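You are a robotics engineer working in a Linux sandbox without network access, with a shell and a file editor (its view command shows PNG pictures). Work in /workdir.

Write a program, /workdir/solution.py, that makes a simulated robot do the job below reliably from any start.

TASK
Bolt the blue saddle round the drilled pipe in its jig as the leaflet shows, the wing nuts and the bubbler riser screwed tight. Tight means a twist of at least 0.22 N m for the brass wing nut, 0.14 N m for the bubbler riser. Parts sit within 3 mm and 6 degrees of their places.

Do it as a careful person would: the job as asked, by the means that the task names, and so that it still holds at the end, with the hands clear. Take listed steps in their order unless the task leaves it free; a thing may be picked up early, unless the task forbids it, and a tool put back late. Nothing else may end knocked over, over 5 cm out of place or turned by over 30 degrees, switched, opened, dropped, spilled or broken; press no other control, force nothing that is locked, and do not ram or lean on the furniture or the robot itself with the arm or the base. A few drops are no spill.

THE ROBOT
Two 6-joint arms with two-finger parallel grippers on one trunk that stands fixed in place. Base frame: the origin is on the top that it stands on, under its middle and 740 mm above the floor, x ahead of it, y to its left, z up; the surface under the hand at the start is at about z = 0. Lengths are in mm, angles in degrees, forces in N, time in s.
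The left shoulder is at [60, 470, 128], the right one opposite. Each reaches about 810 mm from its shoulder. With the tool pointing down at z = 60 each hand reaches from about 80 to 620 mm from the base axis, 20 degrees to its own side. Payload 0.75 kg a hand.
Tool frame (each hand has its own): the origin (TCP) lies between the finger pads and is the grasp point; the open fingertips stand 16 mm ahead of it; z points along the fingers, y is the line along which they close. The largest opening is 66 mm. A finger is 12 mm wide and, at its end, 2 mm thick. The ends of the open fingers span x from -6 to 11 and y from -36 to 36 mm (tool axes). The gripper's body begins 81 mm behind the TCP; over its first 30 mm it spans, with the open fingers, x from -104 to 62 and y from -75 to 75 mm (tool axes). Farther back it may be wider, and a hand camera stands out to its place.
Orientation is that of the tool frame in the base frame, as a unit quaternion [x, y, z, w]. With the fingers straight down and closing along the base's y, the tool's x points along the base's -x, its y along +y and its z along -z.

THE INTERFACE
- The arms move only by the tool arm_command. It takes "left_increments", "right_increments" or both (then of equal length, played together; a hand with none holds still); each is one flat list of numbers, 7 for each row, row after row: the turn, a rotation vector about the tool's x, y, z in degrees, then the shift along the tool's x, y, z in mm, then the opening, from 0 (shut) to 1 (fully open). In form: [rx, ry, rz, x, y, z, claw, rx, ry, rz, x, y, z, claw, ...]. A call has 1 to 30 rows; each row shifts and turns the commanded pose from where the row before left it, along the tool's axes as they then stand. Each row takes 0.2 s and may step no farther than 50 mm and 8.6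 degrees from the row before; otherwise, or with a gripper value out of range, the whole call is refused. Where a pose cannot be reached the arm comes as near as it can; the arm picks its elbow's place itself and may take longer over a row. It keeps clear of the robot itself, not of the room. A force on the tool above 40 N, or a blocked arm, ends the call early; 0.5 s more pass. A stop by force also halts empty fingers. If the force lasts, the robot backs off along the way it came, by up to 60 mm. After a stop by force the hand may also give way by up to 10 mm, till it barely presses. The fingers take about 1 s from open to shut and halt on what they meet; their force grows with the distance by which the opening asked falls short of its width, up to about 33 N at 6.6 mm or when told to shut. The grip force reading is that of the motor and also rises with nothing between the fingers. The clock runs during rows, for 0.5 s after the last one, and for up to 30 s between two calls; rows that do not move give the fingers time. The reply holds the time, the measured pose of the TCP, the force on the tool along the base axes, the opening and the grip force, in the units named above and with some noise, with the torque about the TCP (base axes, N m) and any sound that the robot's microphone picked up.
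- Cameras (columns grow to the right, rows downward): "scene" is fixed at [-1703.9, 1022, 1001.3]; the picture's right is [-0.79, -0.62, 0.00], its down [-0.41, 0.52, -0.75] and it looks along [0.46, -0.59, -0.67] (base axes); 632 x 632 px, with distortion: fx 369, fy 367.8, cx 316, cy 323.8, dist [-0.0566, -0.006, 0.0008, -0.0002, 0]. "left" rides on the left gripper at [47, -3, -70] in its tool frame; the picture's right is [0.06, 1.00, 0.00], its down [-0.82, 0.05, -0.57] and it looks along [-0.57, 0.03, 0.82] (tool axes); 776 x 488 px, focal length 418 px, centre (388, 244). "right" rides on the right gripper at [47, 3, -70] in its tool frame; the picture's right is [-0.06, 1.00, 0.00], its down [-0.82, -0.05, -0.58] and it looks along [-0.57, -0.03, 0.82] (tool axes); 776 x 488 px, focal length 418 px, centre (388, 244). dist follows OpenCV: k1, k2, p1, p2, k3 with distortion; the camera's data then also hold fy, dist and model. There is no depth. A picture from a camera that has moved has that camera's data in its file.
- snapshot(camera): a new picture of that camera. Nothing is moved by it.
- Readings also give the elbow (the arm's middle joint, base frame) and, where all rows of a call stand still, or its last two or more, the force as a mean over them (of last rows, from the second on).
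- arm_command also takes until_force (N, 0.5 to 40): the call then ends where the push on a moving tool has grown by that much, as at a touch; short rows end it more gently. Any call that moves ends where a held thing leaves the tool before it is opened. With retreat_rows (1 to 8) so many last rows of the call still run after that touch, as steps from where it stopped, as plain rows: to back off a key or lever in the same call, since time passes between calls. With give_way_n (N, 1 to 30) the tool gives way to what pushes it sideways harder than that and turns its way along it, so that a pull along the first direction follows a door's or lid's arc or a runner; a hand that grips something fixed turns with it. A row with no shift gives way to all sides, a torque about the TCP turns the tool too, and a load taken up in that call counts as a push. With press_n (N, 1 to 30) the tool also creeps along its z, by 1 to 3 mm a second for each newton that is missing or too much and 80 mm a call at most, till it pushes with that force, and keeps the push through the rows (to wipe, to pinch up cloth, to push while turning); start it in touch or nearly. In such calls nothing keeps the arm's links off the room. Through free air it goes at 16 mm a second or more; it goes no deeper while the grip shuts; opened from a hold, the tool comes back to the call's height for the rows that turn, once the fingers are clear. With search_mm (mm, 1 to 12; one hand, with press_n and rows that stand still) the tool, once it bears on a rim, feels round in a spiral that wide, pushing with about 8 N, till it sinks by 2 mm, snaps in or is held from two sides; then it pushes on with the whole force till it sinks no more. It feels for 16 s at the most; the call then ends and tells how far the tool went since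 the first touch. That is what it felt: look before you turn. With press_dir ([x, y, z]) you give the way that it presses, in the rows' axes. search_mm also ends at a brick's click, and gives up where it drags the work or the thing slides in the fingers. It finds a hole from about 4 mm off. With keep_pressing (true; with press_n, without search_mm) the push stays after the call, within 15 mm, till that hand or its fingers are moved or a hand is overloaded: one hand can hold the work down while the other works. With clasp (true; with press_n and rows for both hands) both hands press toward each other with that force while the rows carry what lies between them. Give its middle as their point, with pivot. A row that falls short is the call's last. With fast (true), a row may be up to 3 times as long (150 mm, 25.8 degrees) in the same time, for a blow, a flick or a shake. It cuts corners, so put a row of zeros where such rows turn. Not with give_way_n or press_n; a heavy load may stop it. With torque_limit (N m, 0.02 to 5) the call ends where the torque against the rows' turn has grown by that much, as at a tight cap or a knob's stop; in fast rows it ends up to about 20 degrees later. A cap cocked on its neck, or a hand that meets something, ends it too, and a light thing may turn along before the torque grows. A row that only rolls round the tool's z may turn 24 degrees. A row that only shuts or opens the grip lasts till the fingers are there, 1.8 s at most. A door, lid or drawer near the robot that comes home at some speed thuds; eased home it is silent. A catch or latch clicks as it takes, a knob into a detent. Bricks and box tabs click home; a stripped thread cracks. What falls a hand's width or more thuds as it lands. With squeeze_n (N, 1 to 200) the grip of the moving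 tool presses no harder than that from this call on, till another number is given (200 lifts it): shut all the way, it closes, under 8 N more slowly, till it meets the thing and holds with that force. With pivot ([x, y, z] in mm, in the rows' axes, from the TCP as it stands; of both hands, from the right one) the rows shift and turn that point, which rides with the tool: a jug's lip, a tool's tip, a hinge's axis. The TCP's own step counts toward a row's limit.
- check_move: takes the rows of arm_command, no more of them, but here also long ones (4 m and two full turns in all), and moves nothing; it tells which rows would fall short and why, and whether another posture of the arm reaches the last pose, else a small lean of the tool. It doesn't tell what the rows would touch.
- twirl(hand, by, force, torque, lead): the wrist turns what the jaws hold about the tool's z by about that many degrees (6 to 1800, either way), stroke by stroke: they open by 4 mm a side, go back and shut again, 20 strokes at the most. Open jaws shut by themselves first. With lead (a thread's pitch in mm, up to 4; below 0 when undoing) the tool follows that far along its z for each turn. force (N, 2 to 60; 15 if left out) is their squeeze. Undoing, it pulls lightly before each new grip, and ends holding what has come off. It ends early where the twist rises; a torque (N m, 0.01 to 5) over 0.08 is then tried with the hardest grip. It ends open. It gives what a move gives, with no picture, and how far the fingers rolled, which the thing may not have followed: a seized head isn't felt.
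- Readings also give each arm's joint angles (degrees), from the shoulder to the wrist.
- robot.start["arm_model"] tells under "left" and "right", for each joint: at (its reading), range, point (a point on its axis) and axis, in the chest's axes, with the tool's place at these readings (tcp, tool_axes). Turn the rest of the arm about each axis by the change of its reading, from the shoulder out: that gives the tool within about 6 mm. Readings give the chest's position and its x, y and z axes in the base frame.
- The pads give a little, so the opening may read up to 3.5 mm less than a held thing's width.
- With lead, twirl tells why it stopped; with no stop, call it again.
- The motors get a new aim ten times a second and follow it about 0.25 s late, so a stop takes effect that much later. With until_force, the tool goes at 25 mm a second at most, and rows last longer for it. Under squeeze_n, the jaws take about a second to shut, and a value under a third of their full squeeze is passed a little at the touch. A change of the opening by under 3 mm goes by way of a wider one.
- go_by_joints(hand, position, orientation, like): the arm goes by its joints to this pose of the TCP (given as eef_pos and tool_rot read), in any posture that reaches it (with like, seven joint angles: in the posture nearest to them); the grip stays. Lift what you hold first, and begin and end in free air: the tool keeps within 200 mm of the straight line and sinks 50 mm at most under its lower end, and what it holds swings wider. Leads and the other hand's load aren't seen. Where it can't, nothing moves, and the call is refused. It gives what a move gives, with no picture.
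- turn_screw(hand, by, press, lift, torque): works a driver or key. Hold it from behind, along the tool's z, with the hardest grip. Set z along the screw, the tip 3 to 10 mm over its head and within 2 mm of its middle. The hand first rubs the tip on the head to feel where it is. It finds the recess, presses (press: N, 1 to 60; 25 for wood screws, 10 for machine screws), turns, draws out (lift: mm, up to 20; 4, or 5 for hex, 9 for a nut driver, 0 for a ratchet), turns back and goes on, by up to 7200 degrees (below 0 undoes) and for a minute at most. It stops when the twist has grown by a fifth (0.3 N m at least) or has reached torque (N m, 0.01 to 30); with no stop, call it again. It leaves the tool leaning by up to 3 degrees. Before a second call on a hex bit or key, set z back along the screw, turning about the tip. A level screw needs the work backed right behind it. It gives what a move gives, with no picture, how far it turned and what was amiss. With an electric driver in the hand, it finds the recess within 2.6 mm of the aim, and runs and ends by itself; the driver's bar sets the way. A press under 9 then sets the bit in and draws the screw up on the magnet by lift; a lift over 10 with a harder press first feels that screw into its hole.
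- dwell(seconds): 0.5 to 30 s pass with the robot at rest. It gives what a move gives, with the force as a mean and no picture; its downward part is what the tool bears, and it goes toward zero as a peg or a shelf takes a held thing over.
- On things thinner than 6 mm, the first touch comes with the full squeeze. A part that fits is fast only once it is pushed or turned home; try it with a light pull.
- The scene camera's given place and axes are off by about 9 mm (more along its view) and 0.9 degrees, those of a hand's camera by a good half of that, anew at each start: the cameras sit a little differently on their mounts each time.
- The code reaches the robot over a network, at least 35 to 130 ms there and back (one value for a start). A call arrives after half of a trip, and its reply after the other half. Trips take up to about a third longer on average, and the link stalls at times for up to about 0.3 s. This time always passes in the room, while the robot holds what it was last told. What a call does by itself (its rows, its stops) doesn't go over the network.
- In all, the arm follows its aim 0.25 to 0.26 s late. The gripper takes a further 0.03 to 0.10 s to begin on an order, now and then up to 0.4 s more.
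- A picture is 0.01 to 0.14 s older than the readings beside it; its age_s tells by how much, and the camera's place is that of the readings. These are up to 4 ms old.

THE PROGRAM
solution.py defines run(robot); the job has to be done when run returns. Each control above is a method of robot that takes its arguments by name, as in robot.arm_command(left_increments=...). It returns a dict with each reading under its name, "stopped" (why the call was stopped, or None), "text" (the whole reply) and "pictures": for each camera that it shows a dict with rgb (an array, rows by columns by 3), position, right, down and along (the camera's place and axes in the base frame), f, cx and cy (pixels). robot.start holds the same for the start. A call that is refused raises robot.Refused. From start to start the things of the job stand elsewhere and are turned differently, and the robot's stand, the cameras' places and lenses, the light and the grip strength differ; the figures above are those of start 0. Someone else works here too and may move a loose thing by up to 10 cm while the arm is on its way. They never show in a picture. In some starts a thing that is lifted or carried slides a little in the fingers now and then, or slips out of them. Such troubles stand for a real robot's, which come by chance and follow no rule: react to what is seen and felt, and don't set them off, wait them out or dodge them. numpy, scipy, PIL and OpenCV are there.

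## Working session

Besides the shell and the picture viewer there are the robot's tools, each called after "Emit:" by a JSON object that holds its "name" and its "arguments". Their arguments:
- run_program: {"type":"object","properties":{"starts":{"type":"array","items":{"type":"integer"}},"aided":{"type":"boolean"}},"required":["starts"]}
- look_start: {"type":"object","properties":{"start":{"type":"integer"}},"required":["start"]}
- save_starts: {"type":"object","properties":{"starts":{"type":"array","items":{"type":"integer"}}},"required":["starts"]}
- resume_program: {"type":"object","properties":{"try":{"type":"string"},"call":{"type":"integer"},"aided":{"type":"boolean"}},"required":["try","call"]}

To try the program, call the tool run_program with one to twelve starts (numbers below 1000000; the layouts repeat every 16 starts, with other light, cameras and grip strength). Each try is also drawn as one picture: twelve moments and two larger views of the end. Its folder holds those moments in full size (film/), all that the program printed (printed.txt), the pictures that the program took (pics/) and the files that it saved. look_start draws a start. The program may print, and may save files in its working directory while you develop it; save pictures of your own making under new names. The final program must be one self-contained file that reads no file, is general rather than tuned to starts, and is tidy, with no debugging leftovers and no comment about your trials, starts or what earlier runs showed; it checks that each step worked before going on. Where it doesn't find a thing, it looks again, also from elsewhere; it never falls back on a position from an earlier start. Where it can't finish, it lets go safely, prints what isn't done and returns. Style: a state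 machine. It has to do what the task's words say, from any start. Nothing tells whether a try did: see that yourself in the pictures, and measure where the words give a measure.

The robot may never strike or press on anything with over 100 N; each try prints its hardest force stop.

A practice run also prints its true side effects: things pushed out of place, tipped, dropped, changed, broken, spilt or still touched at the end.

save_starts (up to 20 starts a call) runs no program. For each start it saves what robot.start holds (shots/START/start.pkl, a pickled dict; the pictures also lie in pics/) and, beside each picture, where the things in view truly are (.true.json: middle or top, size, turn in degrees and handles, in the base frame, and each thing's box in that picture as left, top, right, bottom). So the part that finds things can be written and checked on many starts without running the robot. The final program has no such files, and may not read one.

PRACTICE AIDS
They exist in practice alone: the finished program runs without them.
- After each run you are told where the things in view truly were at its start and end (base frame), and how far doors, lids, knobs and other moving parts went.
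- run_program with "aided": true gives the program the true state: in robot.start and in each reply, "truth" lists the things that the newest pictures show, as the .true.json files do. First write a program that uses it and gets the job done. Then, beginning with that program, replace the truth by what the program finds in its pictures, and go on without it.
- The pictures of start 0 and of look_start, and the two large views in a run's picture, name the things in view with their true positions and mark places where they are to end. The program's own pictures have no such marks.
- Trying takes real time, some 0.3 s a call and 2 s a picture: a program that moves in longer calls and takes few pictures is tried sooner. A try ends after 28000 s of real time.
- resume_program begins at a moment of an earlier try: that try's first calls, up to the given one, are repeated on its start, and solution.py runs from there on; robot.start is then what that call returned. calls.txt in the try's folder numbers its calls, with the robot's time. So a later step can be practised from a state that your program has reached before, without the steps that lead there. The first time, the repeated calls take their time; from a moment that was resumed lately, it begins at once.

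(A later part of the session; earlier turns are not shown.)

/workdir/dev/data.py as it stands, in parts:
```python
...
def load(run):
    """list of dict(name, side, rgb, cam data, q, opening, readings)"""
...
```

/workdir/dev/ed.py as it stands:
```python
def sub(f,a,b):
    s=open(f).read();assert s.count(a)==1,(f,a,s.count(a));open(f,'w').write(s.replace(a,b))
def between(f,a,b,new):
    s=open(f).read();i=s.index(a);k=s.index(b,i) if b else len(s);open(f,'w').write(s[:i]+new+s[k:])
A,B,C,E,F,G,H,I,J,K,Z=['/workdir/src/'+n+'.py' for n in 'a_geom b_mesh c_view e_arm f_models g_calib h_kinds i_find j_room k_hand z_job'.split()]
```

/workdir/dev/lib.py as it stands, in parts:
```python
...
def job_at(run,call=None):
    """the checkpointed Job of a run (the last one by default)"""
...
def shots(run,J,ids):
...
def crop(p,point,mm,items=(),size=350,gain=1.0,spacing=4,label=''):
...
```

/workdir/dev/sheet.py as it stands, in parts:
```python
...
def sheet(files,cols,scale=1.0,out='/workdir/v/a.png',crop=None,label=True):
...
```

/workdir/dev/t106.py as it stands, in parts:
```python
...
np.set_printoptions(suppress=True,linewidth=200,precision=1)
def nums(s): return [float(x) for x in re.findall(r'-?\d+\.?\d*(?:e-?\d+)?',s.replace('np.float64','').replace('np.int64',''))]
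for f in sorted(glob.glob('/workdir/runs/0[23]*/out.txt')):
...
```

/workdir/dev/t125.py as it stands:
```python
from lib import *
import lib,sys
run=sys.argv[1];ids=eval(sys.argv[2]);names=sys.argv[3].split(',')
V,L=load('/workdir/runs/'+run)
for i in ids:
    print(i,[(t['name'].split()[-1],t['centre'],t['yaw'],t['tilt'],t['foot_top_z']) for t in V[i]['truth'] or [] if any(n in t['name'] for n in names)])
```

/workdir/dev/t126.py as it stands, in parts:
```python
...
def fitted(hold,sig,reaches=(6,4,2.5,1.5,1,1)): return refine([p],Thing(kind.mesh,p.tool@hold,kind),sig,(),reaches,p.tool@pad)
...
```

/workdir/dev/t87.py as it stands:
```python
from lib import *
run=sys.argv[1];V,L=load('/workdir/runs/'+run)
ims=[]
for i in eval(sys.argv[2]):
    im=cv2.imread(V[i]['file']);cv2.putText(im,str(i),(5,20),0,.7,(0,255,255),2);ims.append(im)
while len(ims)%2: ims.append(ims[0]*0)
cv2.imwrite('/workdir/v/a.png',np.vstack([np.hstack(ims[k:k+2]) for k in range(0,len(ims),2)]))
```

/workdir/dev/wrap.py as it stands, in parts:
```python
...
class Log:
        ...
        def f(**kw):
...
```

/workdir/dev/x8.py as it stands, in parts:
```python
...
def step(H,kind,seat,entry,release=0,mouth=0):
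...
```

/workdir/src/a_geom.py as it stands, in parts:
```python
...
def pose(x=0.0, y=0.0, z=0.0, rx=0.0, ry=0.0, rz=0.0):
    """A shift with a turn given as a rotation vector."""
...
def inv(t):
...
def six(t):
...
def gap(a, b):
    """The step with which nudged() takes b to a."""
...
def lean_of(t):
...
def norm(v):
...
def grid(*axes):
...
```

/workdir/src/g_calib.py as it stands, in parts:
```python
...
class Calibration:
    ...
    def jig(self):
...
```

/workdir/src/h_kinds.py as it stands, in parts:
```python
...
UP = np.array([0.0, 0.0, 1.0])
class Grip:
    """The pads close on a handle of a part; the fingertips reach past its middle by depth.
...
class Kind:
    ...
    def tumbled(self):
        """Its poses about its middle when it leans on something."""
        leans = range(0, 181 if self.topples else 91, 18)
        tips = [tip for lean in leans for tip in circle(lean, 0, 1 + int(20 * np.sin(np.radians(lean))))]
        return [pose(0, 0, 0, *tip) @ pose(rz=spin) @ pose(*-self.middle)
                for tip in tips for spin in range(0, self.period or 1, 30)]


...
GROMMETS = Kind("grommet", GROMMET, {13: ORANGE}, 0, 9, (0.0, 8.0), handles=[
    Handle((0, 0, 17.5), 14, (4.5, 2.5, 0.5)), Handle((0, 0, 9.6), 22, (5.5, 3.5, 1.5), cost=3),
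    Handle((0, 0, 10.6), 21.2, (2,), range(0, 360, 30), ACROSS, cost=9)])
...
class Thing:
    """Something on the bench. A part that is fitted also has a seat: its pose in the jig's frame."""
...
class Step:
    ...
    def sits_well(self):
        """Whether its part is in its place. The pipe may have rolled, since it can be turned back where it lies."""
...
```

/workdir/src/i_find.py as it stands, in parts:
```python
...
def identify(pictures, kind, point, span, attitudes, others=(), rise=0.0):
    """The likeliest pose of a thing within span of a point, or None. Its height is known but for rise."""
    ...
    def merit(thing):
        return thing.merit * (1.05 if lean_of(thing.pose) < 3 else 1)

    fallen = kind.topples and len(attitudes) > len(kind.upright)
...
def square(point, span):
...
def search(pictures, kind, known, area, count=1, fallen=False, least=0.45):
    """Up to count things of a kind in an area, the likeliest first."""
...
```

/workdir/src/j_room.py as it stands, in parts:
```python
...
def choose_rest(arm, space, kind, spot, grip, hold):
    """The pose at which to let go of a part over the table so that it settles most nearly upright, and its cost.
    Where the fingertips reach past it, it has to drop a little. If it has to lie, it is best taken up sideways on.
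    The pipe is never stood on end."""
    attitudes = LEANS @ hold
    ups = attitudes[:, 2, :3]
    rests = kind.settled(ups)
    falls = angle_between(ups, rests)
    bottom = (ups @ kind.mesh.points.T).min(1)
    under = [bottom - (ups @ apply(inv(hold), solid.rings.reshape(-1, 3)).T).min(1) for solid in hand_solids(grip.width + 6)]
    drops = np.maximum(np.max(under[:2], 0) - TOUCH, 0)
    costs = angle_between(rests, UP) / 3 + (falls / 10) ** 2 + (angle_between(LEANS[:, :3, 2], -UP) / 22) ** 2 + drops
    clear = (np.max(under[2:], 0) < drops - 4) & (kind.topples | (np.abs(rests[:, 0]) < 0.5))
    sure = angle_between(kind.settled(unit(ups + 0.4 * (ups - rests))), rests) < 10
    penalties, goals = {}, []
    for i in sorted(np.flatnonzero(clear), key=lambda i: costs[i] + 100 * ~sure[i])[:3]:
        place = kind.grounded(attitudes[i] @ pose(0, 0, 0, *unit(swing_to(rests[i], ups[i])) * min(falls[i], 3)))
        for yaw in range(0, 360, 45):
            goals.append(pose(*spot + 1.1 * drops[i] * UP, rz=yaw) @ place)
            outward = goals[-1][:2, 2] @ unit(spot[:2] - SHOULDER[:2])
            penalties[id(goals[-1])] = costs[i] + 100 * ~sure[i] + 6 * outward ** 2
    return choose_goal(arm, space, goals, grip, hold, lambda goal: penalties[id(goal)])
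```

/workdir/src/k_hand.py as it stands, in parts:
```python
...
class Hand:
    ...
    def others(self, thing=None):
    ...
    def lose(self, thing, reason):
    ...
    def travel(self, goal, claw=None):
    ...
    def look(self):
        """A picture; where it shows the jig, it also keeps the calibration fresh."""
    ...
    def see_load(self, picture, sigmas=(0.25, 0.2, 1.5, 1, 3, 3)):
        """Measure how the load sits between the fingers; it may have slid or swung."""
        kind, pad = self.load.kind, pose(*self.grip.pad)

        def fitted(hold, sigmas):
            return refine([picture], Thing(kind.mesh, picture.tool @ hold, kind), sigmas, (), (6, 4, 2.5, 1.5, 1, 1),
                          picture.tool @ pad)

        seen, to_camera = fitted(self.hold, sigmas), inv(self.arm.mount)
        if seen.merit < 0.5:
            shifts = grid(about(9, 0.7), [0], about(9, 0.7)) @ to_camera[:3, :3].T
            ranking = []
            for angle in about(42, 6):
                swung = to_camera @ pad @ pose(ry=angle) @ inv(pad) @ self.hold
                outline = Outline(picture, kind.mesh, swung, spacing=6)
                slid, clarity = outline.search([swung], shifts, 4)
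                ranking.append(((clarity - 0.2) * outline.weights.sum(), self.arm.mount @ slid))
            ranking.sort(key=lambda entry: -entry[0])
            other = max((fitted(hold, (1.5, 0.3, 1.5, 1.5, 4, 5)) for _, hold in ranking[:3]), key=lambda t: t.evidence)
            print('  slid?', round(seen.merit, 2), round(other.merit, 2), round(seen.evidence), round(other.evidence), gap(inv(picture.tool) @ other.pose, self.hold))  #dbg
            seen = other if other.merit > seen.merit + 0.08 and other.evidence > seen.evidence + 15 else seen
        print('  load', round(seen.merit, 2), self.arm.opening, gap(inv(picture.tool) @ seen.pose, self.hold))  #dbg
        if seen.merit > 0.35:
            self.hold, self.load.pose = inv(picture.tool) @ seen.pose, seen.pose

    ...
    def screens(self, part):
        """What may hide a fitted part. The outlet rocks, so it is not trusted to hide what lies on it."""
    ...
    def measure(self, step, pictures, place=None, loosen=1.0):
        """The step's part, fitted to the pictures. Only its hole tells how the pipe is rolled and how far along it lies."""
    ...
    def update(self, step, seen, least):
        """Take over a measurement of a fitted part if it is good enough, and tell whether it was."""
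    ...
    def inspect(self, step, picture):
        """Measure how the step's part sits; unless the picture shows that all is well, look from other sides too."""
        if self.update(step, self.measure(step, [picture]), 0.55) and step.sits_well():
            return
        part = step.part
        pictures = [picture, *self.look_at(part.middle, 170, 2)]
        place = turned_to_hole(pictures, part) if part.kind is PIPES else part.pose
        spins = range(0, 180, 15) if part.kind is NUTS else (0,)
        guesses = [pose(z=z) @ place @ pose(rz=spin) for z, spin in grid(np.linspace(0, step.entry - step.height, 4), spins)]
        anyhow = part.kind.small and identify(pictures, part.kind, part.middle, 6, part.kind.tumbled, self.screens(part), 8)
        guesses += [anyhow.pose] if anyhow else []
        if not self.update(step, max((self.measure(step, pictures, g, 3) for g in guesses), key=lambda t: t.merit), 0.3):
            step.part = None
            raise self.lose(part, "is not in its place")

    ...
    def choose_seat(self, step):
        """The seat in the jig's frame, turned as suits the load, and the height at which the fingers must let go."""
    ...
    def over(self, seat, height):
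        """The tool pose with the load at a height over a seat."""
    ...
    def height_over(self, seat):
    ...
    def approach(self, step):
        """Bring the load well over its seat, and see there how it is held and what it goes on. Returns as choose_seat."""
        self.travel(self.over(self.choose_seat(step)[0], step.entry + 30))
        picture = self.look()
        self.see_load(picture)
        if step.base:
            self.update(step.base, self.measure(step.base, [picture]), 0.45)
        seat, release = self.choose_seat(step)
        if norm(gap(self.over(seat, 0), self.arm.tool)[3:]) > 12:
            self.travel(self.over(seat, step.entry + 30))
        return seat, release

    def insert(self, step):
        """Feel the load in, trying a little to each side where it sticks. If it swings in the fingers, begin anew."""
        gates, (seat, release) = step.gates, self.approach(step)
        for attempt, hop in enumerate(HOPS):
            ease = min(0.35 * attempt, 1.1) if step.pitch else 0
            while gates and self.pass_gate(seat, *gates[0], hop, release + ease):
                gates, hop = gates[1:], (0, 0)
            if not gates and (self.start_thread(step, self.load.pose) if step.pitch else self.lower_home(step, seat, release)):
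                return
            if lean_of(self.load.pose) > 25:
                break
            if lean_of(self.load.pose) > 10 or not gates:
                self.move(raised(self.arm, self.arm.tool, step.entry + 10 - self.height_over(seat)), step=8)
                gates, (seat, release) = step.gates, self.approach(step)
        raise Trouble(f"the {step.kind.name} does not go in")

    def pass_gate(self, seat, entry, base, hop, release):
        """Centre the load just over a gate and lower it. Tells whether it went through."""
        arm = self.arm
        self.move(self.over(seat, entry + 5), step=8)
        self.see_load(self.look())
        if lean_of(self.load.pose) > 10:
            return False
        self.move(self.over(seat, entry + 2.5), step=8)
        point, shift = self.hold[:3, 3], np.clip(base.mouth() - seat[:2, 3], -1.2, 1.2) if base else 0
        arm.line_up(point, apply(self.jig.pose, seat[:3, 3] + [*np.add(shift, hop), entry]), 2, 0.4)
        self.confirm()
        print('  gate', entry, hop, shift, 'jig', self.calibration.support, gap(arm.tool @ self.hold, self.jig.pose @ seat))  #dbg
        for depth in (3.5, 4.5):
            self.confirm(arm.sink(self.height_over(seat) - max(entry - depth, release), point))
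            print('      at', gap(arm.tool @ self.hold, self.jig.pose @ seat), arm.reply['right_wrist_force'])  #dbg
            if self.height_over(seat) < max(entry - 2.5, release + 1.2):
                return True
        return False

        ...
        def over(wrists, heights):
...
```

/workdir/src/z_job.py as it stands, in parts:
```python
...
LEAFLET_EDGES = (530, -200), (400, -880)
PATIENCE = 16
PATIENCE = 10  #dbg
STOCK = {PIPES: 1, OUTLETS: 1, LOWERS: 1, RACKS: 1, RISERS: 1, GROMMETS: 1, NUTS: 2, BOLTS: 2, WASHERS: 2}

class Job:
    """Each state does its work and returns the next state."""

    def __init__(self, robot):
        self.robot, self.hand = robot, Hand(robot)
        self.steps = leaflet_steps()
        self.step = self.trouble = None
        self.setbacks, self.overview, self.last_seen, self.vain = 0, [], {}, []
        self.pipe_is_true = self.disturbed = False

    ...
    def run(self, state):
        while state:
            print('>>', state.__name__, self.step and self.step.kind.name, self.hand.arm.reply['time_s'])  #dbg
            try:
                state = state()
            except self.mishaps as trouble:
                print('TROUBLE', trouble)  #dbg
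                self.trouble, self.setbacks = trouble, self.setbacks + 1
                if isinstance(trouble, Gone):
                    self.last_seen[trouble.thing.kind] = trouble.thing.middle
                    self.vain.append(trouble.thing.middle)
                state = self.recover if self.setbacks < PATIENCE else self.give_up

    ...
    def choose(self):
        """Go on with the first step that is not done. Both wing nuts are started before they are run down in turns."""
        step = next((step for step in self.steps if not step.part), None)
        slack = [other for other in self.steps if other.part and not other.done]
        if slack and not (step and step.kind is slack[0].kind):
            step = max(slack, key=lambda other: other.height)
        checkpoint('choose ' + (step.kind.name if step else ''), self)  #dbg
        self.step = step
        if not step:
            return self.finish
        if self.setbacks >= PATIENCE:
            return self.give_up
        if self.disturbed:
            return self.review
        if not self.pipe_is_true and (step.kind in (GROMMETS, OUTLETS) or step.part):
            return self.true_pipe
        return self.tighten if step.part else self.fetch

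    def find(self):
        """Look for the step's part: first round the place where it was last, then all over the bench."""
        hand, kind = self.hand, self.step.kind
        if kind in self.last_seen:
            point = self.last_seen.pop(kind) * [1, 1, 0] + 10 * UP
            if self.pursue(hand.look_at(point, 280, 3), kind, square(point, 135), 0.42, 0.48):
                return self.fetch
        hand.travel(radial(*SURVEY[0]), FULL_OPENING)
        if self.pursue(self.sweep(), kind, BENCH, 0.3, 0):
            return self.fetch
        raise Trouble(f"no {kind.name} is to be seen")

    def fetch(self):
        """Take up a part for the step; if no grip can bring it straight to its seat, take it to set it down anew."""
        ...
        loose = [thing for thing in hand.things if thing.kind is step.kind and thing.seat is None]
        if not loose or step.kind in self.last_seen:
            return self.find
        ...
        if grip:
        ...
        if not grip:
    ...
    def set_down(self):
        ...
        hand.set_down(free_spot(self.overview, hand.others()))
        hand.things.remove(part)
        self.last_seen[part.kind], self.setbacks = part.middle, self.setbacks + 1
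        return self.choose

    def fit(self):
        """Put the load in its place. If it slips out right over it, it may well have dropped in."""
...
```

```bash
cd /workdir/dev; cat > e202.py <<'EOF'
from ed import *
sub(K,'''            other = max((fitted(hold, (1.5, 0.3, 1.5, 1.5, 4, 5)) for _, hold in ranking[:3]), key=lambda t: t.evidence)
''','''            starts = [hold for _, hold in ranking[:3 if kind.small else None]]
            other = max((fitted(hold, (1.5, 0.3, 1.5, 1.5 if kind.small else 3, 4, 5)) for hold in starts),
                        key=lambda t: t.evidence)
''')
between(K,'''        self.travel(self.over(self.choose_seat(step)[0], step.entry + 30))''','''    def insert(''','''        seat, release = self.choose_seat(step)
        for _ in range(3):
            self.travel(self.over(seat, step.entry + 30))
            picture = self.look()
            self.see_load(picture)
            if step.base:
                self.update(step.base, self.measure(step.base, [picture]), 0.45)
            seat, release = self.choose_seat(step)
            if norm(gap(self.over(seat, 0), self.arm.tool)[3:]) < 10:
                break
        return seat, release

''')
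sub(I,'''        return thing.merit * (1.05 if lean_of(thing.pose) < 3 else 1)
''','''        """Standing is likelier than lying, and nothing stands on its head on top of the work."""
        lean = lean_of(thing.pose)
        return thing.merit * (1.05 if lean < 3 else 0.8 if rise and lean > 150 else 1)
''')
EOF
python3 e202.py; cat > t128.py <<'EOF'
from lib import *
import lib,sys,re
def case(run,name,nth=0):
    F=pickle.load(open(f'/workdir/runs/{run}/fits.pkl','rb'));J=job_at(run);H=J.hand
    kind=[k for k in globals().values() if isinstance(k,Kind) and k.name==name][0]
    by={}
    for n,vs,m,_ in F:
        if n==name and len(vs)==1: by.setdefault(vs[0][0],[]).append((vs[0][1],m))
    for i,fs in by.items():
        if len(fs)==4 and fs[0][1]<0.5 and i>20:
            p=shots(run,J,[i])[0]
            if p.opening>35: continue
            H.load=Thing(kind.mesh,np.eye(4),kind);H.grip=Grip(kind.handles[0],8)
            prev=max(k for k in by if k<i);H.hold=H.arm.mount@max(by[prev],key=lambda f:f[1])[0]
            if shots(run,J,[prev])[0].opening>35: H.hold=H.arm.mount@fs[0][0]
            t=time.time();print(run,i,[round(f[1],2) for f in fs]);H.see_load(p);print('   ',round(time.time()-t,1),lean_of(H.load.pose).round(1),[(t['centre'],t['tilt']) for t in p.truth if name in t['name']],H.load.middle)
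for r in '037_start1040 036_start1036 034_start16 037_start1047 036_start1024 034_start74 036_start1031'.split(): case(r,'saddle outlet')
EOF
python3 t128.py
```

```text
037_start1040 80 [np.float64(0.16), np.float64(0.32), np.float64(0.34), np.float64(0.36)]
  slid? 0.14 0.75 -113 1146 [-10.61  -1.1   -3.26   3.37 -20.98  -3.31]
  load 0.75 66.1 [-10.61  -1.1   -3.26   3.37 -20.98  -3.31]
    0.7 20.9 [([302.0, -188.0, 115.0], 21)] [ 298.58 -183.76  114.65]
036_start1036 76 [np.float64(0.04), np.float64(0.24), np.float64(0.19), np.float64(0.17)]
  slid? 0.05 0.23 -362 77 [ 2.85 -0.47  5.75  0.6  -4.59  0.96]
  load 0.23 38.8 [ 2.85 -0.47  5.75  0.6  -4.59  0.96]
    0.7 0.0 [([275.0, -520.0, 22.0], 0)] [ 0.  0. 22.]
034_start16 179 [np.float64(0.16), np.float64(0.4), np.float64(0.4), np.float64(0.44)]
  slid? 0.15 0.44 -87 442 [-11.2   -1.39  -4.27   2.28 -17.84  -0.89]
  load 0.44 65.8 [-11.2   -1.39  -4.27   2.28 -17.84  -0.89]
    0.6 17.8 [([304.0, -191.0, 115.0], 20)] [ 301.48 -186.24  114.81]
034_start16 180 [np.float64(0.49), np.float64(0.49), np.float64(0.47), np.float64(0.36)]
  load 0.5 65.8 [ 0.02  0.07  0.03 -0.32 -0.08 -0.08]
    0.1 0.0 [([299.0, -192.0, 94.0], 3)] [ 296.78 -187.51   92.79]
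034_start16 181 [np.float64(0.5), np.float64(0.49), np.float64(0.44), np.float64(0.4)]
  load 0.51 65.8 [-0.01  0.05  0.04 -0.38 -0.18 -0.21]
    0.1 0.8 [([298.0, -190.0, 82.0], 3)] [ 295.94 -185.96   80.73]
037_start1047 61 [np.float64(0.23), np.float64(0.77), np.float64(0.37), np.float64(0.41)]
  slid? 0.24 0.78 64 964 [-12.75  -0.05  -3.27   0.4  -22.74  -0.61]
  load 0.78 38.0 [-12.75  -0.05  -3.27   0.4  -22.74  -0.61]
    0.7 22.4 [([254.0, -237.0, 115.0], 23)] [ 239.28 -230.64  114.17]
036_start1024 63 [np.float64(0.16), np.float64(0.71), np.float64(0.39), np.float64(0.35)]
  slid? 0.17 0.71 -47 1040 [-11.85   0.11  -4.62  -0.26 -22.84  -0.  ]
  load 0.71 38.0 [-11.85   0.11  -4.62  -0.26 -22.84  -0.  ]
    0.6 23.0 [([305.0, -189.0, 114.0], 23)] [ 301.25 -184.48  112.99]
034_start74 60 [np.float64(0.22), np.float64(0.72), np.float64(0.32), np.float64(0.28)]
  slid? 0.22 0.72 39 921 [ -8.15   0.11  -6.36  -2.49 -19.59   2.9 ]
  load 0.72 38.2 [ -8.15   0.11  -6.36  -2.49 -19.59   2.9 ]
    0.7 20.8 [([192.0, -487.0, 53.0], 21)] [ 197.01 -483.07   52.33]
036_start1031 63 [np.float64(0.19), np.float64(0.75), np.float64(0.37), np.float64(0.3)]
  slid? 0.18 0.76 -34 1054 [-13.79   0.05  -5.6   -0.06 -25.9    0.06]
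  load 0.76 37.7 [-13.79   0.05  -5.6   -0.06 -25.9    0.06]
    0.7 25.3 [([254.0, -236.0, 115.0], 25)] [ 239.15 -230.14  113.87]
```

```bash
cd /workdir/dev; cat > e203.py <<'EOF'
from ed import *
sub(Z,'''PATIENCE = 16
PATIENCE = 10  #dbg
''','''PATIENCE = 12
''')
sub(Z,'''        self.setbacks, self.overview, self.last_seen, self.vain = 0, [], {}, []
''','''        self.progress = self.setbacks = 0
        self.overview, self.astray, self.vain = [], {}, []
''')
sub(Z,'''                    self.last_seen[trouble.thing.kind] = trouble.thing.middle
''','''                    self.astray[trouble.thing.kind] = trouble.thing
''')
sub(Z,'''        if kind in self.last_seen:
            point = self.last_seen.pop(kind) * [1, 1, 0] + 10 * UP
''','''        if kind in self.astray:
            stray = self.astray.pop(kind)
            hand.things, point = hand.others(stray), stray.middle * [1, 1, 0] + 10 * UP
''')
sub(Z,'step.kind in self.last_seen:','step.kind in self.astray:')
sub(Z,'''        hand.things.remove(part)
        self.last_seen[part.kind], self.setbacks = part.middle, self.setbacks + 1
''','''        self.astray[part.kind], self.setbacks = part, self.setbacks + 1
''')
sub(Z,'''        self.step = step
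        if not step:
            return self.finish
''','''        self.step, progress = step, sum(bool(other.part) + other.done for other in self.steps)
        if not step:
            return self.finish
        if progress > self.progress:
            self.progress, self.setbacks = progress, 0
''')
sub(Z,'''    """Each state does its work and returns the next state."""''','''    """Each state does its work and returns the next state. Too many setbacks in one step end the job."""''')
sub(J,'''        for yaw in range(0, 360, 45):
            goals.append(pose(*spot + 1.1 * drops[i] * UP, rz=yaw) @ place)
''','''        for yaw, spare in grid(range(0, 360, 45), (0, 2.5)):
            goals.append(pose(*spot + (1.1 * drops[i] + spare) * UP, rz=yaw) @ place)
''')
sub(J,'''costs[i] + 100 * ~sure[i] + 6 * outward ** 2''','''costs[i] + 100 * ~sure[i] + 6 * outward ** 2 + 20 * spare''')
EOF
python3 e203.py; grep -n "last_seen" ../src/* mock.py lib.py; cat mock.py | head -12; python3 mock.py 020_start3 42 | tail -2
cat > t129.py <<'EOF'
from lib import *
import lib,sys
run='037_start1045'
J=job_at(run,370);H=J.hand;step=[s for s in J.steps if s.kind is GROMMETS][0]
P=shots(run,J,[94,95,96])
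H.look_at=lambda *a:P[1:]
H.inspect(step,P[0]);print(step.sits_well())
run='037_start1040'
J=job_at(run,450);H=J.hand
H.things=[t for t in H.things if t.kind is not GROMMETS]
P=shots(run,J,range(99,105))
for pics in (P[:3],P[3:]):
    print([(six(t.pose),round(lean_of(t.pose)),round(t.merit,2)) for t in search(pics,GROMMETS,H.things,square(np.array([296,-185]),25),1,True,0.4)])
EOF
python3 t129.py
```

```text
"""mock.py run call: the state machine on a perfect robot with perfect sight, to catch slips of the pen"""
exec(open("/workdir/dev/lib.py").read())
import time
RUN=sys.argv[1];J=job_at(RUN,int(sys.argv[2]));H=J.hand;A=H.arm

N=Job.__new__(Job);Hand0=Hand;Hand=lambda r:H;Job.__init__(N,None);Hand=Hand0
N.overview=shots(RUN,J,range(13));J=N
for t in H.things:
    if t.kind: t.kind=t.kind
class R:
    Refused=type("Refused",(Exception,),{})
    def __init__(s): s.t=0;s.at=A.command.copy();s.open=66;s.calls=0;s.pics=0
Done: the saddle is bolted round the pipe; the wing nuts and the riser are tight.
338 96 10.704255104064941
  seated grommet 0.0 0.0 [0. 0. 0. 0. 0. 0.] [ 0.    0.92 55.8   0.    0.    0.  ] 
  seated grommet 0.78 0.78 [ -1.42  -2.42  17.83 -41.54 171.57  15.36] [ -1.4   -1.51  73.63 -42.92 171.23  15.36] 
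False
[(array([ 296.48, -184.29,   55.69,    0.29,   -8.56,    1.27]), 9, np.float64(0.77))]
[(array([ 294.17, -185.69,   74.5 , -156.65,  -77.89,  -13.64]), 170, np.float64(0.76))]
```

```bash
cd /workdir/dev; for r in 1041 1042 1043 1044 1046 1047; do echo "== $r gates: $(grep -c 'gate ' ../runs/037_start$r/out.txt) riser $(grep -c 'gate 10.8' ../runs/037_start$r/out.txt)"; grep TROUBLE ../runs/037_start$r/out.txt; done; python3 t87.py 037_start1045 '[156,157,158,162]'
```

```text
== 1041 gates: 13 riser 1
TROUBLE the pipe does not lie true
== 1042 gates: 22 riser 1
TROUBLE the grommet does not go in
TROUBLE the pipe does not lie true
== 1043 gates: 13 riser 1
TROUBLE the pipe does not lie true
== 1044 gates: 13 riser 1
== 1046 gates: 13 riser 1
== 1047 gates: 13 riser 1
```

View /workdir/v/a.png

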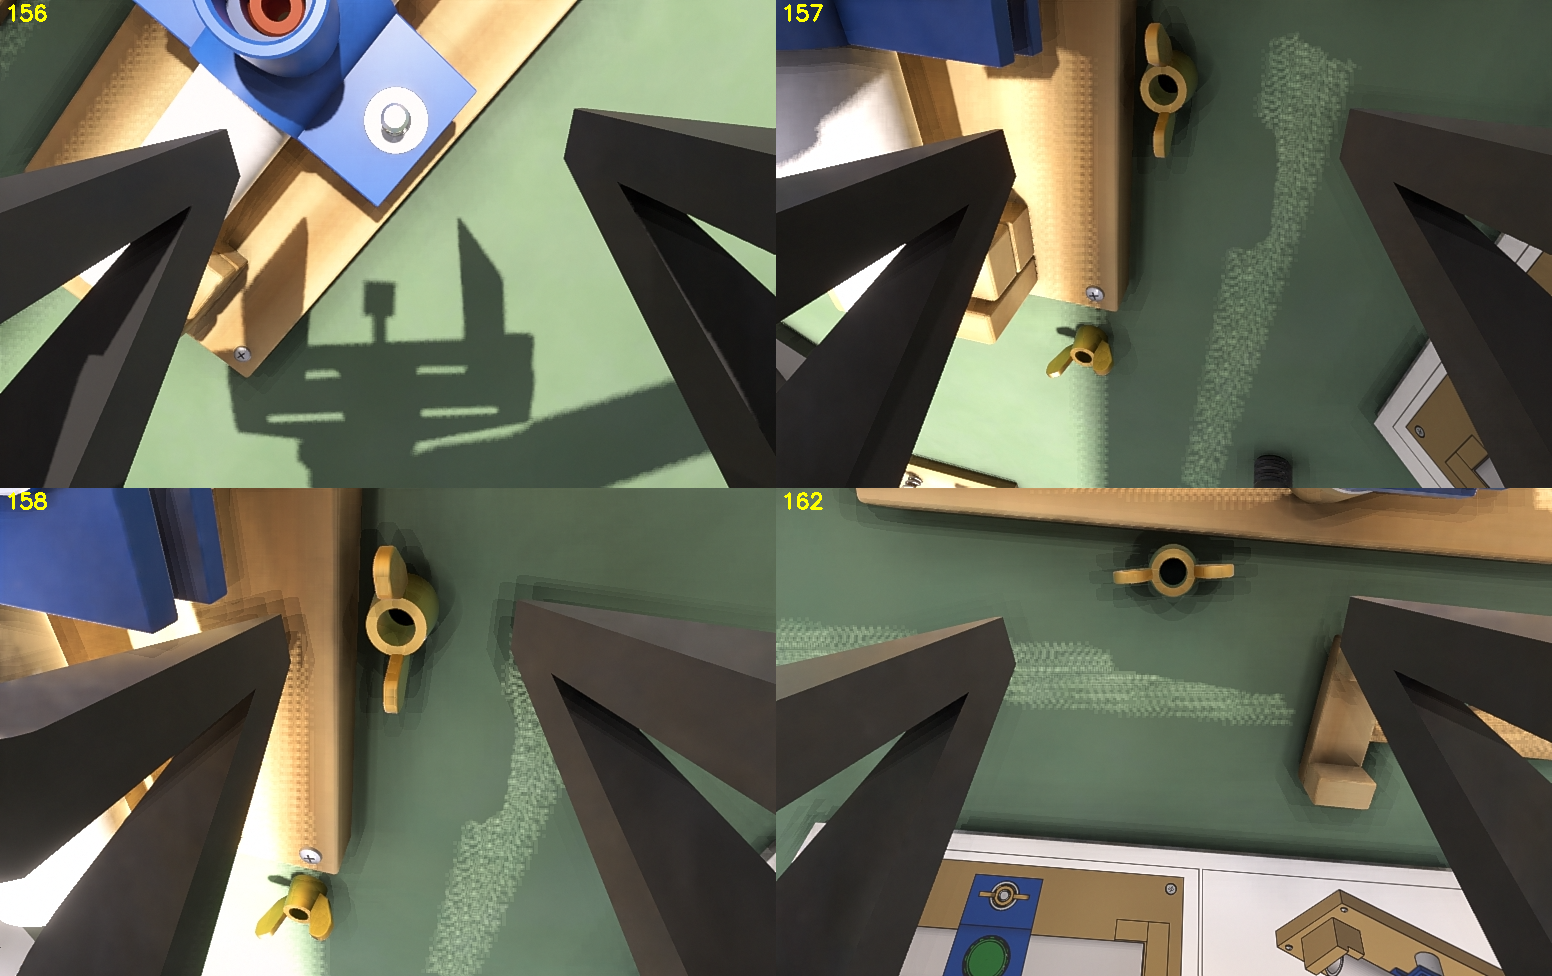

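```bash
cd /workdir/dev; cat > t130.py <<'EOF'
from lib import *
import lib,sys
run='037_start1045'
J=job_at(run,370);H=J.hand;step=[s for s in J.steps if s.kind is GROMMETS][0]
P=shots(run,J,[94,95,96]);part=step.part;ims=[]
for z in np.linspace(0,step.entry-step.height,4):
    t=H.measure(step,P,pose(z=z)@part.pose,3);print(z,round(t.merit,2),round(t.evidence),six(inv(H.jig.pose)@t.pose))
    if z==0: ims+=[crop(p,t.middle,22,[t],400,spacing=2,label='seat') for p in P[1:]]
t=H.measure(step,P,pose(-1.2,-1.4)@part.pose,3);print(round(t.merit,2),round(t.evidence),six(inv(H.jig.pose)@t.pose))
a=identify(P,GROMMETS,part.middle,6,GROMMETS.tumbled,H.screens(part),8);print(round(a.merit,2),round(a.evidence),six(inv(H.jig.pose)@a.pose))
ims+=[crop(p,a.middle,22,[a],400,spacing=2,label='any') for p in P[1:]]
ims+=[crop(p,a.middle,22,[],400) for p in P[1:]]
sheet(ims,2,1)
EOF
python3 t130.py
```

```text
0.0 0.75 456 [-1.21  0.27 54.99  0.34 -0.96 -0.12]
2.8333333333333335 0.75 467 [-1.22  0.26 55.05  0.32 -0.9  -0.32]
5.666666666666667 0.75 468 [-1.23  0.25 55.14  0.36 -0.82 -0.17]
8.5 0.74 461 [-1.25  0.24 55.2   0.27 -0.68 -0.24]
0.75 457 [-1.22  0.28 55.01  0.39 -0.93  0.08]
0.8 303 [ -1.72  -1.41  73.73 -42.12 169.98  13.51]
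```

View /workdir/v/a.png

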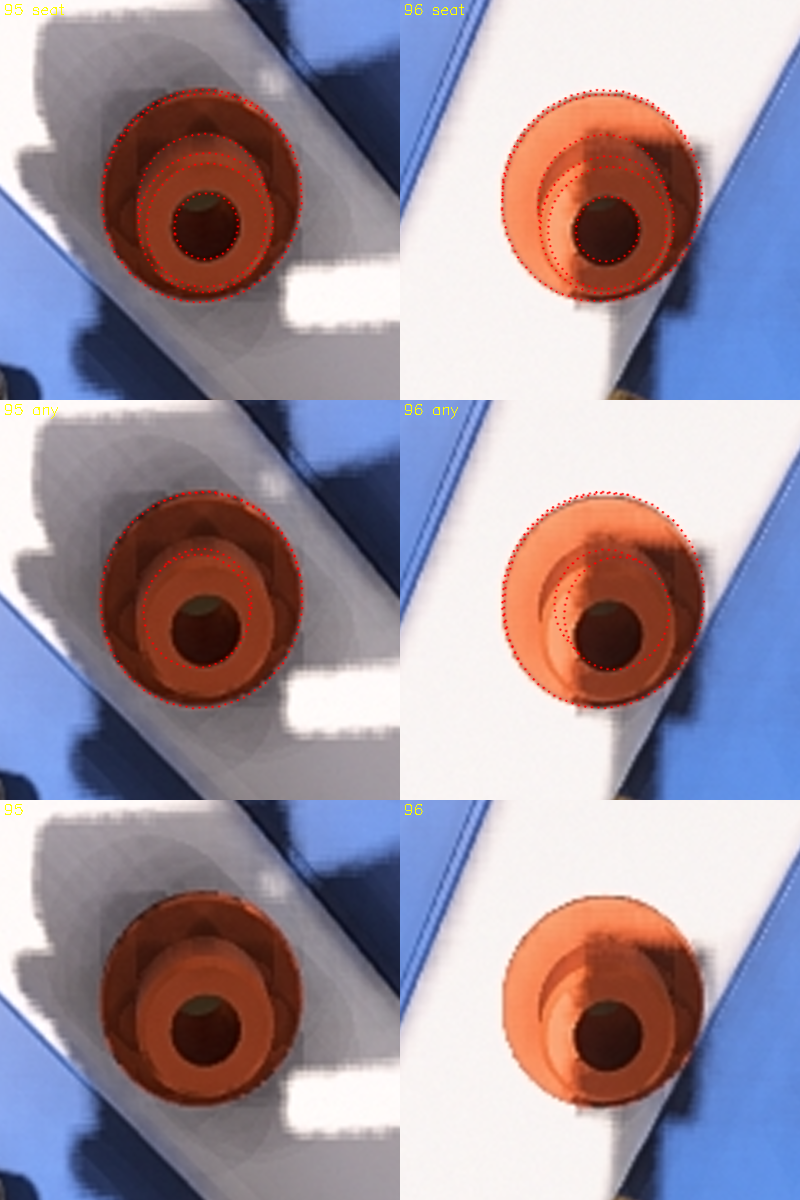

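```bash
cd /workdir/dev; cat > e204.py <<'EOF'
from ed import *
sub(H,'leans = range(0, 181 if self.topples else 91, 18)','leans = range(0, 145 if self.topples else 91, 18)')
between(K,'''        anyhow = part.kind.small and identify(''','''            step.part = None
            raise self.lose(part''','''        fits = [self.measure(step, pictures, guess, 3) for guess in guesses]
        if part.kind.small and max(fit.merit for fit in fits) < 0.65:
            anyhow = identify(pictures, part.kind, part.middle, 6, part.kind.tumbled, self.screens(part), 8)
            fits += [self.measure(step, pictures, anyhow.pose, 3)] if anyhow else []
        if not self.update(step, max(fits, key=lambda fit: fit.merit), 0.3):
''')
EOF
python3 e204.py; grep -n "def inspect" -A20 ../src/k_hand.py; python3 t129.py; python3 t130.py | tail -1; awk '/^>> fit grommet/,/^>> check grommet/' ../runs/037_start1042/out.txt | sed 's/np.float64//g; s/np.int64//g; s/array//g; s/  */ /g' | cut -c1-170 | head -60
```

```text
199:    def inspect(self, step, picture):
200-        """Measure how the step's part sits; unless the picture shows that all is well, look from other sides too."""
201-        if self.update(step, self.measure(step, [picture]), 0.55) and step.sits_well():
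202-            return
203-        part = step.part
204-        pictures = [picture, *self.look_at(part.middle, 170, 2)]
205-        place = turned_to_hole(pictures, part) if part.kind is PIPES else part.pose
206-        spins = range(0, 180, 15) if part.kind is NUTS else (0,)
207-        guesses = [pose(z=z) @ place @ pose(rz=spin) for z, spin in grid(np.linspace(0, step.entry - step.height, 4), spins)]
208-        fits = [self.measure(step, pictures, guess, 3) for guess in guesses]
209-        if part.kind.small and max(fit.merit for fit in fits) < 0.65:
210-            anyhow = identify(pictures, part.kind, part.middle, 6, part.kind.tumbled, self.screens(part), 8)
211-            fits += [self.measure(step, pictures, anyhow.pose, 3)] if anyhow else []
212-        if not self.update(step, max(fits, key=lambda fit: fit.merit), 0.3):
213-            step.part = None
214-            raise self.lose(part, "is not in its place")
215-
216-    def choose_place(self, step, grip, hold, space, most=3):
217-        """The pose at which a part that is held so is best let go, its height over the seat, and the cost.
218-        Where the fingers lack room, it is let go higher, by most at the most."""
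219-        higher = max(step.release, 0) + np.arange(1, most + 1)
  seated grommet 0.0 0.0 [0. 0. 0. 0. 0. 0.] [ 0.    0.92 55.8   0.    0.    0.  ] 
  seated grommet 0.75 0.75 [-1.22 -0.64 -0.81  0.33 -0.97 -0.12] [-1.21  0.27 54.99  0.34 -0.96 -0.12] 
True
[(array([ 296.51, -184.3 ,   55.7 ,    0.4 ,   -8.65,   -0.34]), 9, np.float64(0.79))]
[(array([ 296.64, -184.19,   55.39,    0.34,   -8.88,   -0.12]), 9, np.float64(0.81))]
0.75 453 [-1.22  0.27 55.    0.34 -0.95 -0.24]
>> fit grommet 234.3
 load 0.55 12.8 [ 0.32 -0.06 -0.26 0.06 0.96 0.55]
 seated pipe 0.95 0.95 [ 0.2 0. 0.12 0.16 0. -0.09] [-0.99 -0.01 48.02 -0.04 0.35 89.94] [([299.0, -190.0, 48.0], -90.0, 0, [31.0, 65.0])]
 load 0.53 12.8 [-0.04 0.07 -0.16 -0.02 -0.31 -0.3 ]
 gate 8.5 (0, 0) [-0. -0.] jig 0.8869561019217593 [-0.07 0.45 11.1 -0. 0. -0.07]
 at [-0.85 -0.19 5.12 -0.56 0.52 -0.03] [-1.6, -1.0, 0.1]
 load 0.56 12.8 [-0.04 0.02 -0.03 -0.04 -0.18 -0.09]
 gate 2.5 (0, 0) [-0. -0.] jig 0.8814516838831175 [ 0.49 0.31 5.34 0.08 -0.11 -0.18]
 at [ 0.05 0.19 2.21 -0.23 0.13 -0.25] [-1.0, -2.4, 2.8]
 at [-0.16 -0.22 1.98 -0.68 0.41 -0.29] [-2.4, -2.4, 5.8]
 load 0.53 12.8 [ 0.03 0.03 0. -0.03 0. -0.05]
 gate 2.5 (0, 0) [-0. -0.] jig 0.9070224836400286 [ 0.3 0.4 4.63 -0.15 0.08 -0.2 ]
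 at [ 0.32 0.59 2.07 -0.24 0.16 -0.32] [-1.4, -1.9, 3.1]
 at [ 0.22 0.28 1.94 -0.69 0.44 -0.36] [-2.1, -1.2, 7.1]
 load 0.53 12.8 [-0. 0.04 -0.03 -0.05 -0.08 -0.08]
 gate 2.5 (0.8, 0) [-0. -0.] jig 0.9027019826241286 [1.2 0.02 4.54 0.3 0.17 0.07]
 at [ 0.57 -0.84 2.16 -0.31 0.65 -0.06] [-3.0, -3.3, 3.7]
 at [ 0.57 -0.84 2.06 -0.31 0.65 -0.06] [-2.8, -1.3, 5.8]
 load 0.54 12.8 [ 0.02 0.03 -0.02 -0.04 0.05 -0.1 ]
 gate 2.5 (-0.8, 0) [-0. -0.] jig 0.8897777463990072 [-0.77 -0.23 3.81 0.02 -0.28 0.04]
 at [-0.56 0.02 2.35 -0.1 -0.06 0.06] [-0.4, -2.0, 2.5]
 at [-0.56 0.02 2.25 -0.11 -0.06 0.06] [-0.2, -0.8, 4.7]
 load 0.53 12.8 [ 0.03 0.01 0.02 -0.04 0.07 0.04]
 gate 2.5 (0, 0.8) [-0. -0.] jig 0.8972364415384168 [ 0.14 1.46 4.31 -0.19 0.42 0.25]
 at [ 0.36 1.36 2.15 -0.41 0.58 0.3 ] [-0.7, -1.4, 2.7]
 at [ 0.17 1.14 2.01 -0.7 0.8 0.18] [-1.2, -2.4, 5.2]
 load 0.56 12.8 [-0.01 0.05 -0.04 -0.02 -0.04 -0.26]
 gate 2.5 (0, -0.8) [-0. -0.] jig 0.9010622662871934 [ 0.19 -0.31 4.27 -0.04 0.2 -0.08]
 at [-0.14 -0.73 2.23 -0.35 0.44 -0.15] [-2.5, -3.1, 3.7]
 at [-0.21 -0.77 2.07 -0.45 0.63 -0.18] [-2.3, -3.7, 6.2]
 load 0.55 12.8 [ 0.02 0.01 -0. -0.04 0.06 0.03]
 gate 2.5 (1.4, 0) [-0. -0.] jig 0.9117085547500898 [ 1.66 0.41 4.73 0.11 0.05 -0.26]
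 at [ 1.39 0.27 1.82 -0.25 0.39 -0.35] [-2.0, -1.8, 2.8]
 at [ 1.49 0.27 1.82 -0.25 0.39 -0.35] [-0.5, -1.4, 4.2]
 load 0.55 12.8 [ 0.01 0.01 -0.02 -0.02 0.02 -0.02]
 gate 2.5 (-1.4, 0) [-0. -0.] jig 0.8975959664644473 [-1.63 0.13 4.23 0.28 -0.01 0.09]
 at [-2.09 -0.86 2.21 -0.31 0.36 0.2 ] [-1.0, -2.4, 2.8]
 at [-2.09 -0.86 2.21 -0.31 0.36 0.2 ] [-2.7, -3.9, 4.4]
TROUBLE the grommet does not go in
>> recover grommet 322.9
>> set_down grommet 325.4
 rest [ 94.98 -172.39 0.82 -4.07 7.86 -43.91] 8.63382377098158
 load 0.64 12.8 [-0.34 -0.16 0. 0.16 -1.01 0.86]
>> choose grommet 338.1
== choose grommet @ call 284 shot 65
>> review grommet 338.1
>> check pipe 338.1
 seated pipe 0.0 0.0 [ 0. 0. -0. -0. 0. -0.] [-0.99 -0.01 48.02 -0.04 0.35 89.94] [([299.0, -191.0, 48.0], -90.0, 8, [29.0, 67.0])]
 hole 0.76 [-2. 0. 0. -6. 0. -0.]
 seated pipe 0.96 0.96 [ 0.11 -0.95 -0.29 0.1 -7.96 0.19] [-0.9 -0.97 47.73 -6.32 -5.88 89.97] [([299.0, -191.0, 48.0], -90.0, 8, [29.0, 67.0])]
 seated bolt 0.0 0.0 [ 0. -0. 0. 0. 0. -0.] [-40.09 -0.12 35.03 0. -0.19 -8.82] [([260.0, -190.0, 51.0], -30.0, 0, [35.0, 66.0]), ([340.0, -190.0, 51.0], 150.0, 0, [35.0,
 seated bolt 0.0 0.0 [-0. 0. 0. -0. -0. -0.] [39.84 0.23 34.58 0.43 -0.27 0.54] [([260.0, -190.0, 51.0], -30.0, 0, [35.0, 66.0]), ([340.0, -190.0, 51.0], 150.0, 0, [35.0,
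>> choose pipe 346.3
== choose grommet @ call 291 shot 68
>> true_pipe grommet 346.3
 ink 0.035 0.0 68
 roll -6.286123025076961 -0.9697919957395413 [([299.0, -191.0, 48.0], -90.0, 8, [29.0, 67.0])]
 along 0.23216887144027964
TROUBLE the pipe does not lie true
>> recover grommet 361.8
```

```bash
cd /workdir/dev; python3 t125.py 037_start1042 'range(51,65)' 'grommet,drilled' | sed 's/\.0//g'; awk '/^>> fetch grommet/,/^>> fit grommet/' ../runs/037_start1042/out.txt | head -10 | sed 's/np.float64//g; s/np.int64//g; s/array//g; s/  */ /g'| cut -c1-150;  grep -h -A2 'gate 2.5' ../runs/03[4-7]_start*/out.txt | grep '^ *at' | awk '{gsub(/[\[\]]/," "); printf "%.1f\n",$4}' | sort -n | uniq -c | tr '\n' ';' | sed 's/  */ /g'; python3 t72.py 037_start1042 '[53,54,55,56,57,58]' 22 grommet
```

```text
51 [('pipe', [299, -190, 48], -90, 0, [31, 65]), ('grommet', [422, 98, 19], -56, 0, [8, 29])]
52 [('pipe', [299, -190, 48], -90, 0, [31, 65]), ('grommet', [422, 98, 19], -56, 0, [8, 29])]
53 [('pipe', [299, -190, 48], -90, 0, [31, 65]), ('grommet', [423, 96, 46], -57, 1, [36, 57])]
54 [('pipe', [299, -190, 48], -90, 0, [31, 65]), ('grommet', [300, -188, 104], 138, 2, [93, 115])]
55 [('pipe', [299, -190, 48], -90, 0, [31, 65]), ('grommet', [300, -188, 79], 138, 3, [68, 90])]
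56 [('pipe', [299, -189, 48], -90, 1, [31, 65]), ('grommet', [299, -189, 73], 138, 3, [62, 84])]
57 [('pipe', [299, -190, 48], -90, 3, [30, 65]), ('grommet', [300, -190, 73], 138, 3, [62, 84])]
58 [('pipe', [299, -189, 48], -90, 4, [30, 66]), ('grommet', [300, -190, 72], 137, 3, [61, 83])]
59 [('pipe', [299, -190, 48], -90, 4, [30, 66]), ('grommet', [299, -191, 73], 138, 2, [62, 84])]
60 [('pipe', [299, -189, 48], -90, 0, [31, 65]), ('grommet', [300, -189, 74], 138, 3, [63, 85])]
61 [('pipe', [299, -189, 48], -90, 1, [31, 65]), ('grommet', [299, -189, 73], 137, 3, [62, 84])]
62 [('pipe', [299, -190, 48], -90, 2, [31, 65]), ('grommet', [300, -190, 73], 137, 3, [61, 84])]
63 [('pipe', [299, -190, 48], -90, 6, [30, 66]), ('grommet', [300, -190, 73], 137, 2, [62, 84])]
64 [('pipe', [299, -191, 48], -90, 8, [29, 67]), ('grommet', [101, -176, 34], -102, 10, [22, 47])]
>> fetch grommet 221.5
 grip grommet 6.5 (([ 0. , 0. , 17.5]), ([ 2.5, 0. , 11.5]), ((225), (36), (0), (0)))
 pick 16 True 0.74 0.76 [-0.11 -0.37 0.54 0.47 -0.33 0.72]
 pick 2 True 0.77 0.78 [ 0.1 0.27 -0.35 0.2 -0.12 0.5 ]
 arrived [-1.54 -0.3 0.69 0.06 0.1 0.08]
 settled [ 0.22 -0.61 -0.18 0.19 -0.02 0.22]
 shut 12.8 32.9 [ 0.59 -1. -0.12 0.14 0. -0.04]
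 load 0.56 12.8 [ 0.27 0.13 -0.09 -0.07 -0.05 -0.99]
>> fit grommet 234.3
>> fetch grommet 367.9
 1 -0.2; 1 -0.0; 2 0.2; 1 0.4; 2 0.5; 1 0.7; 4 0.8; 2 0.9; 1 1.0; 4 1.1; 2 1.3; 1 1.4; 2 1.5; 1 1.6; 4 1.7; 7 1.8; 5 1.9; 5 2.0; 5 2.1; 7 2.2; 1 2.4; 4 2.5; 1 2.6;
```

View /workdir/v/a.png

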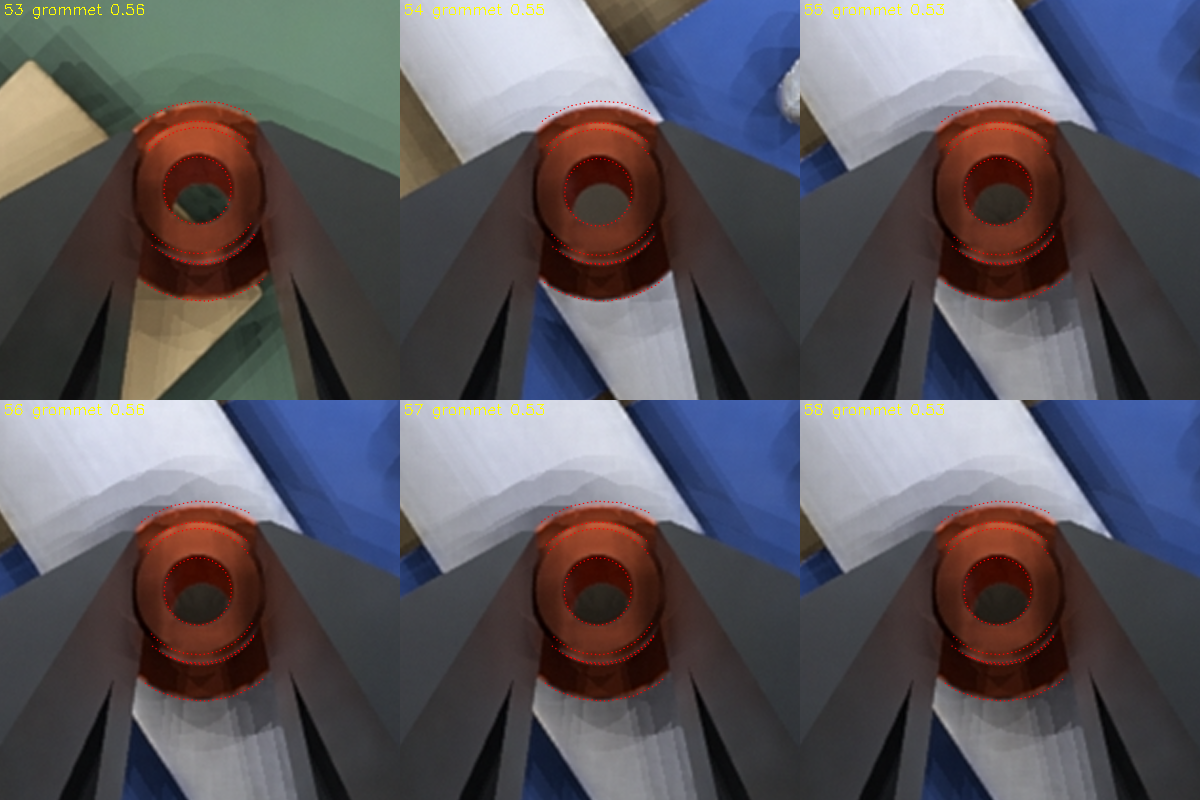

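```bash
cd /workdir/dev; python3 - <<'EOF'
from ed import *
sub(K,'if self.height_over(seat) < max(entry - 2.5, release + 1.2):','if self.height_over(seat) < max(entry - 2.5, release + 1.2, 2.9):')
EOF
cd ..; python3 dev/mock.py 020_start3 42 | tail -2; python3 dev/build.py dev; cp -r src keep/src_038
```

```text
Done: the saddle is bolted round the pipe; the wing nuts and the riser are tight.
338 96 10.985104084014893
```

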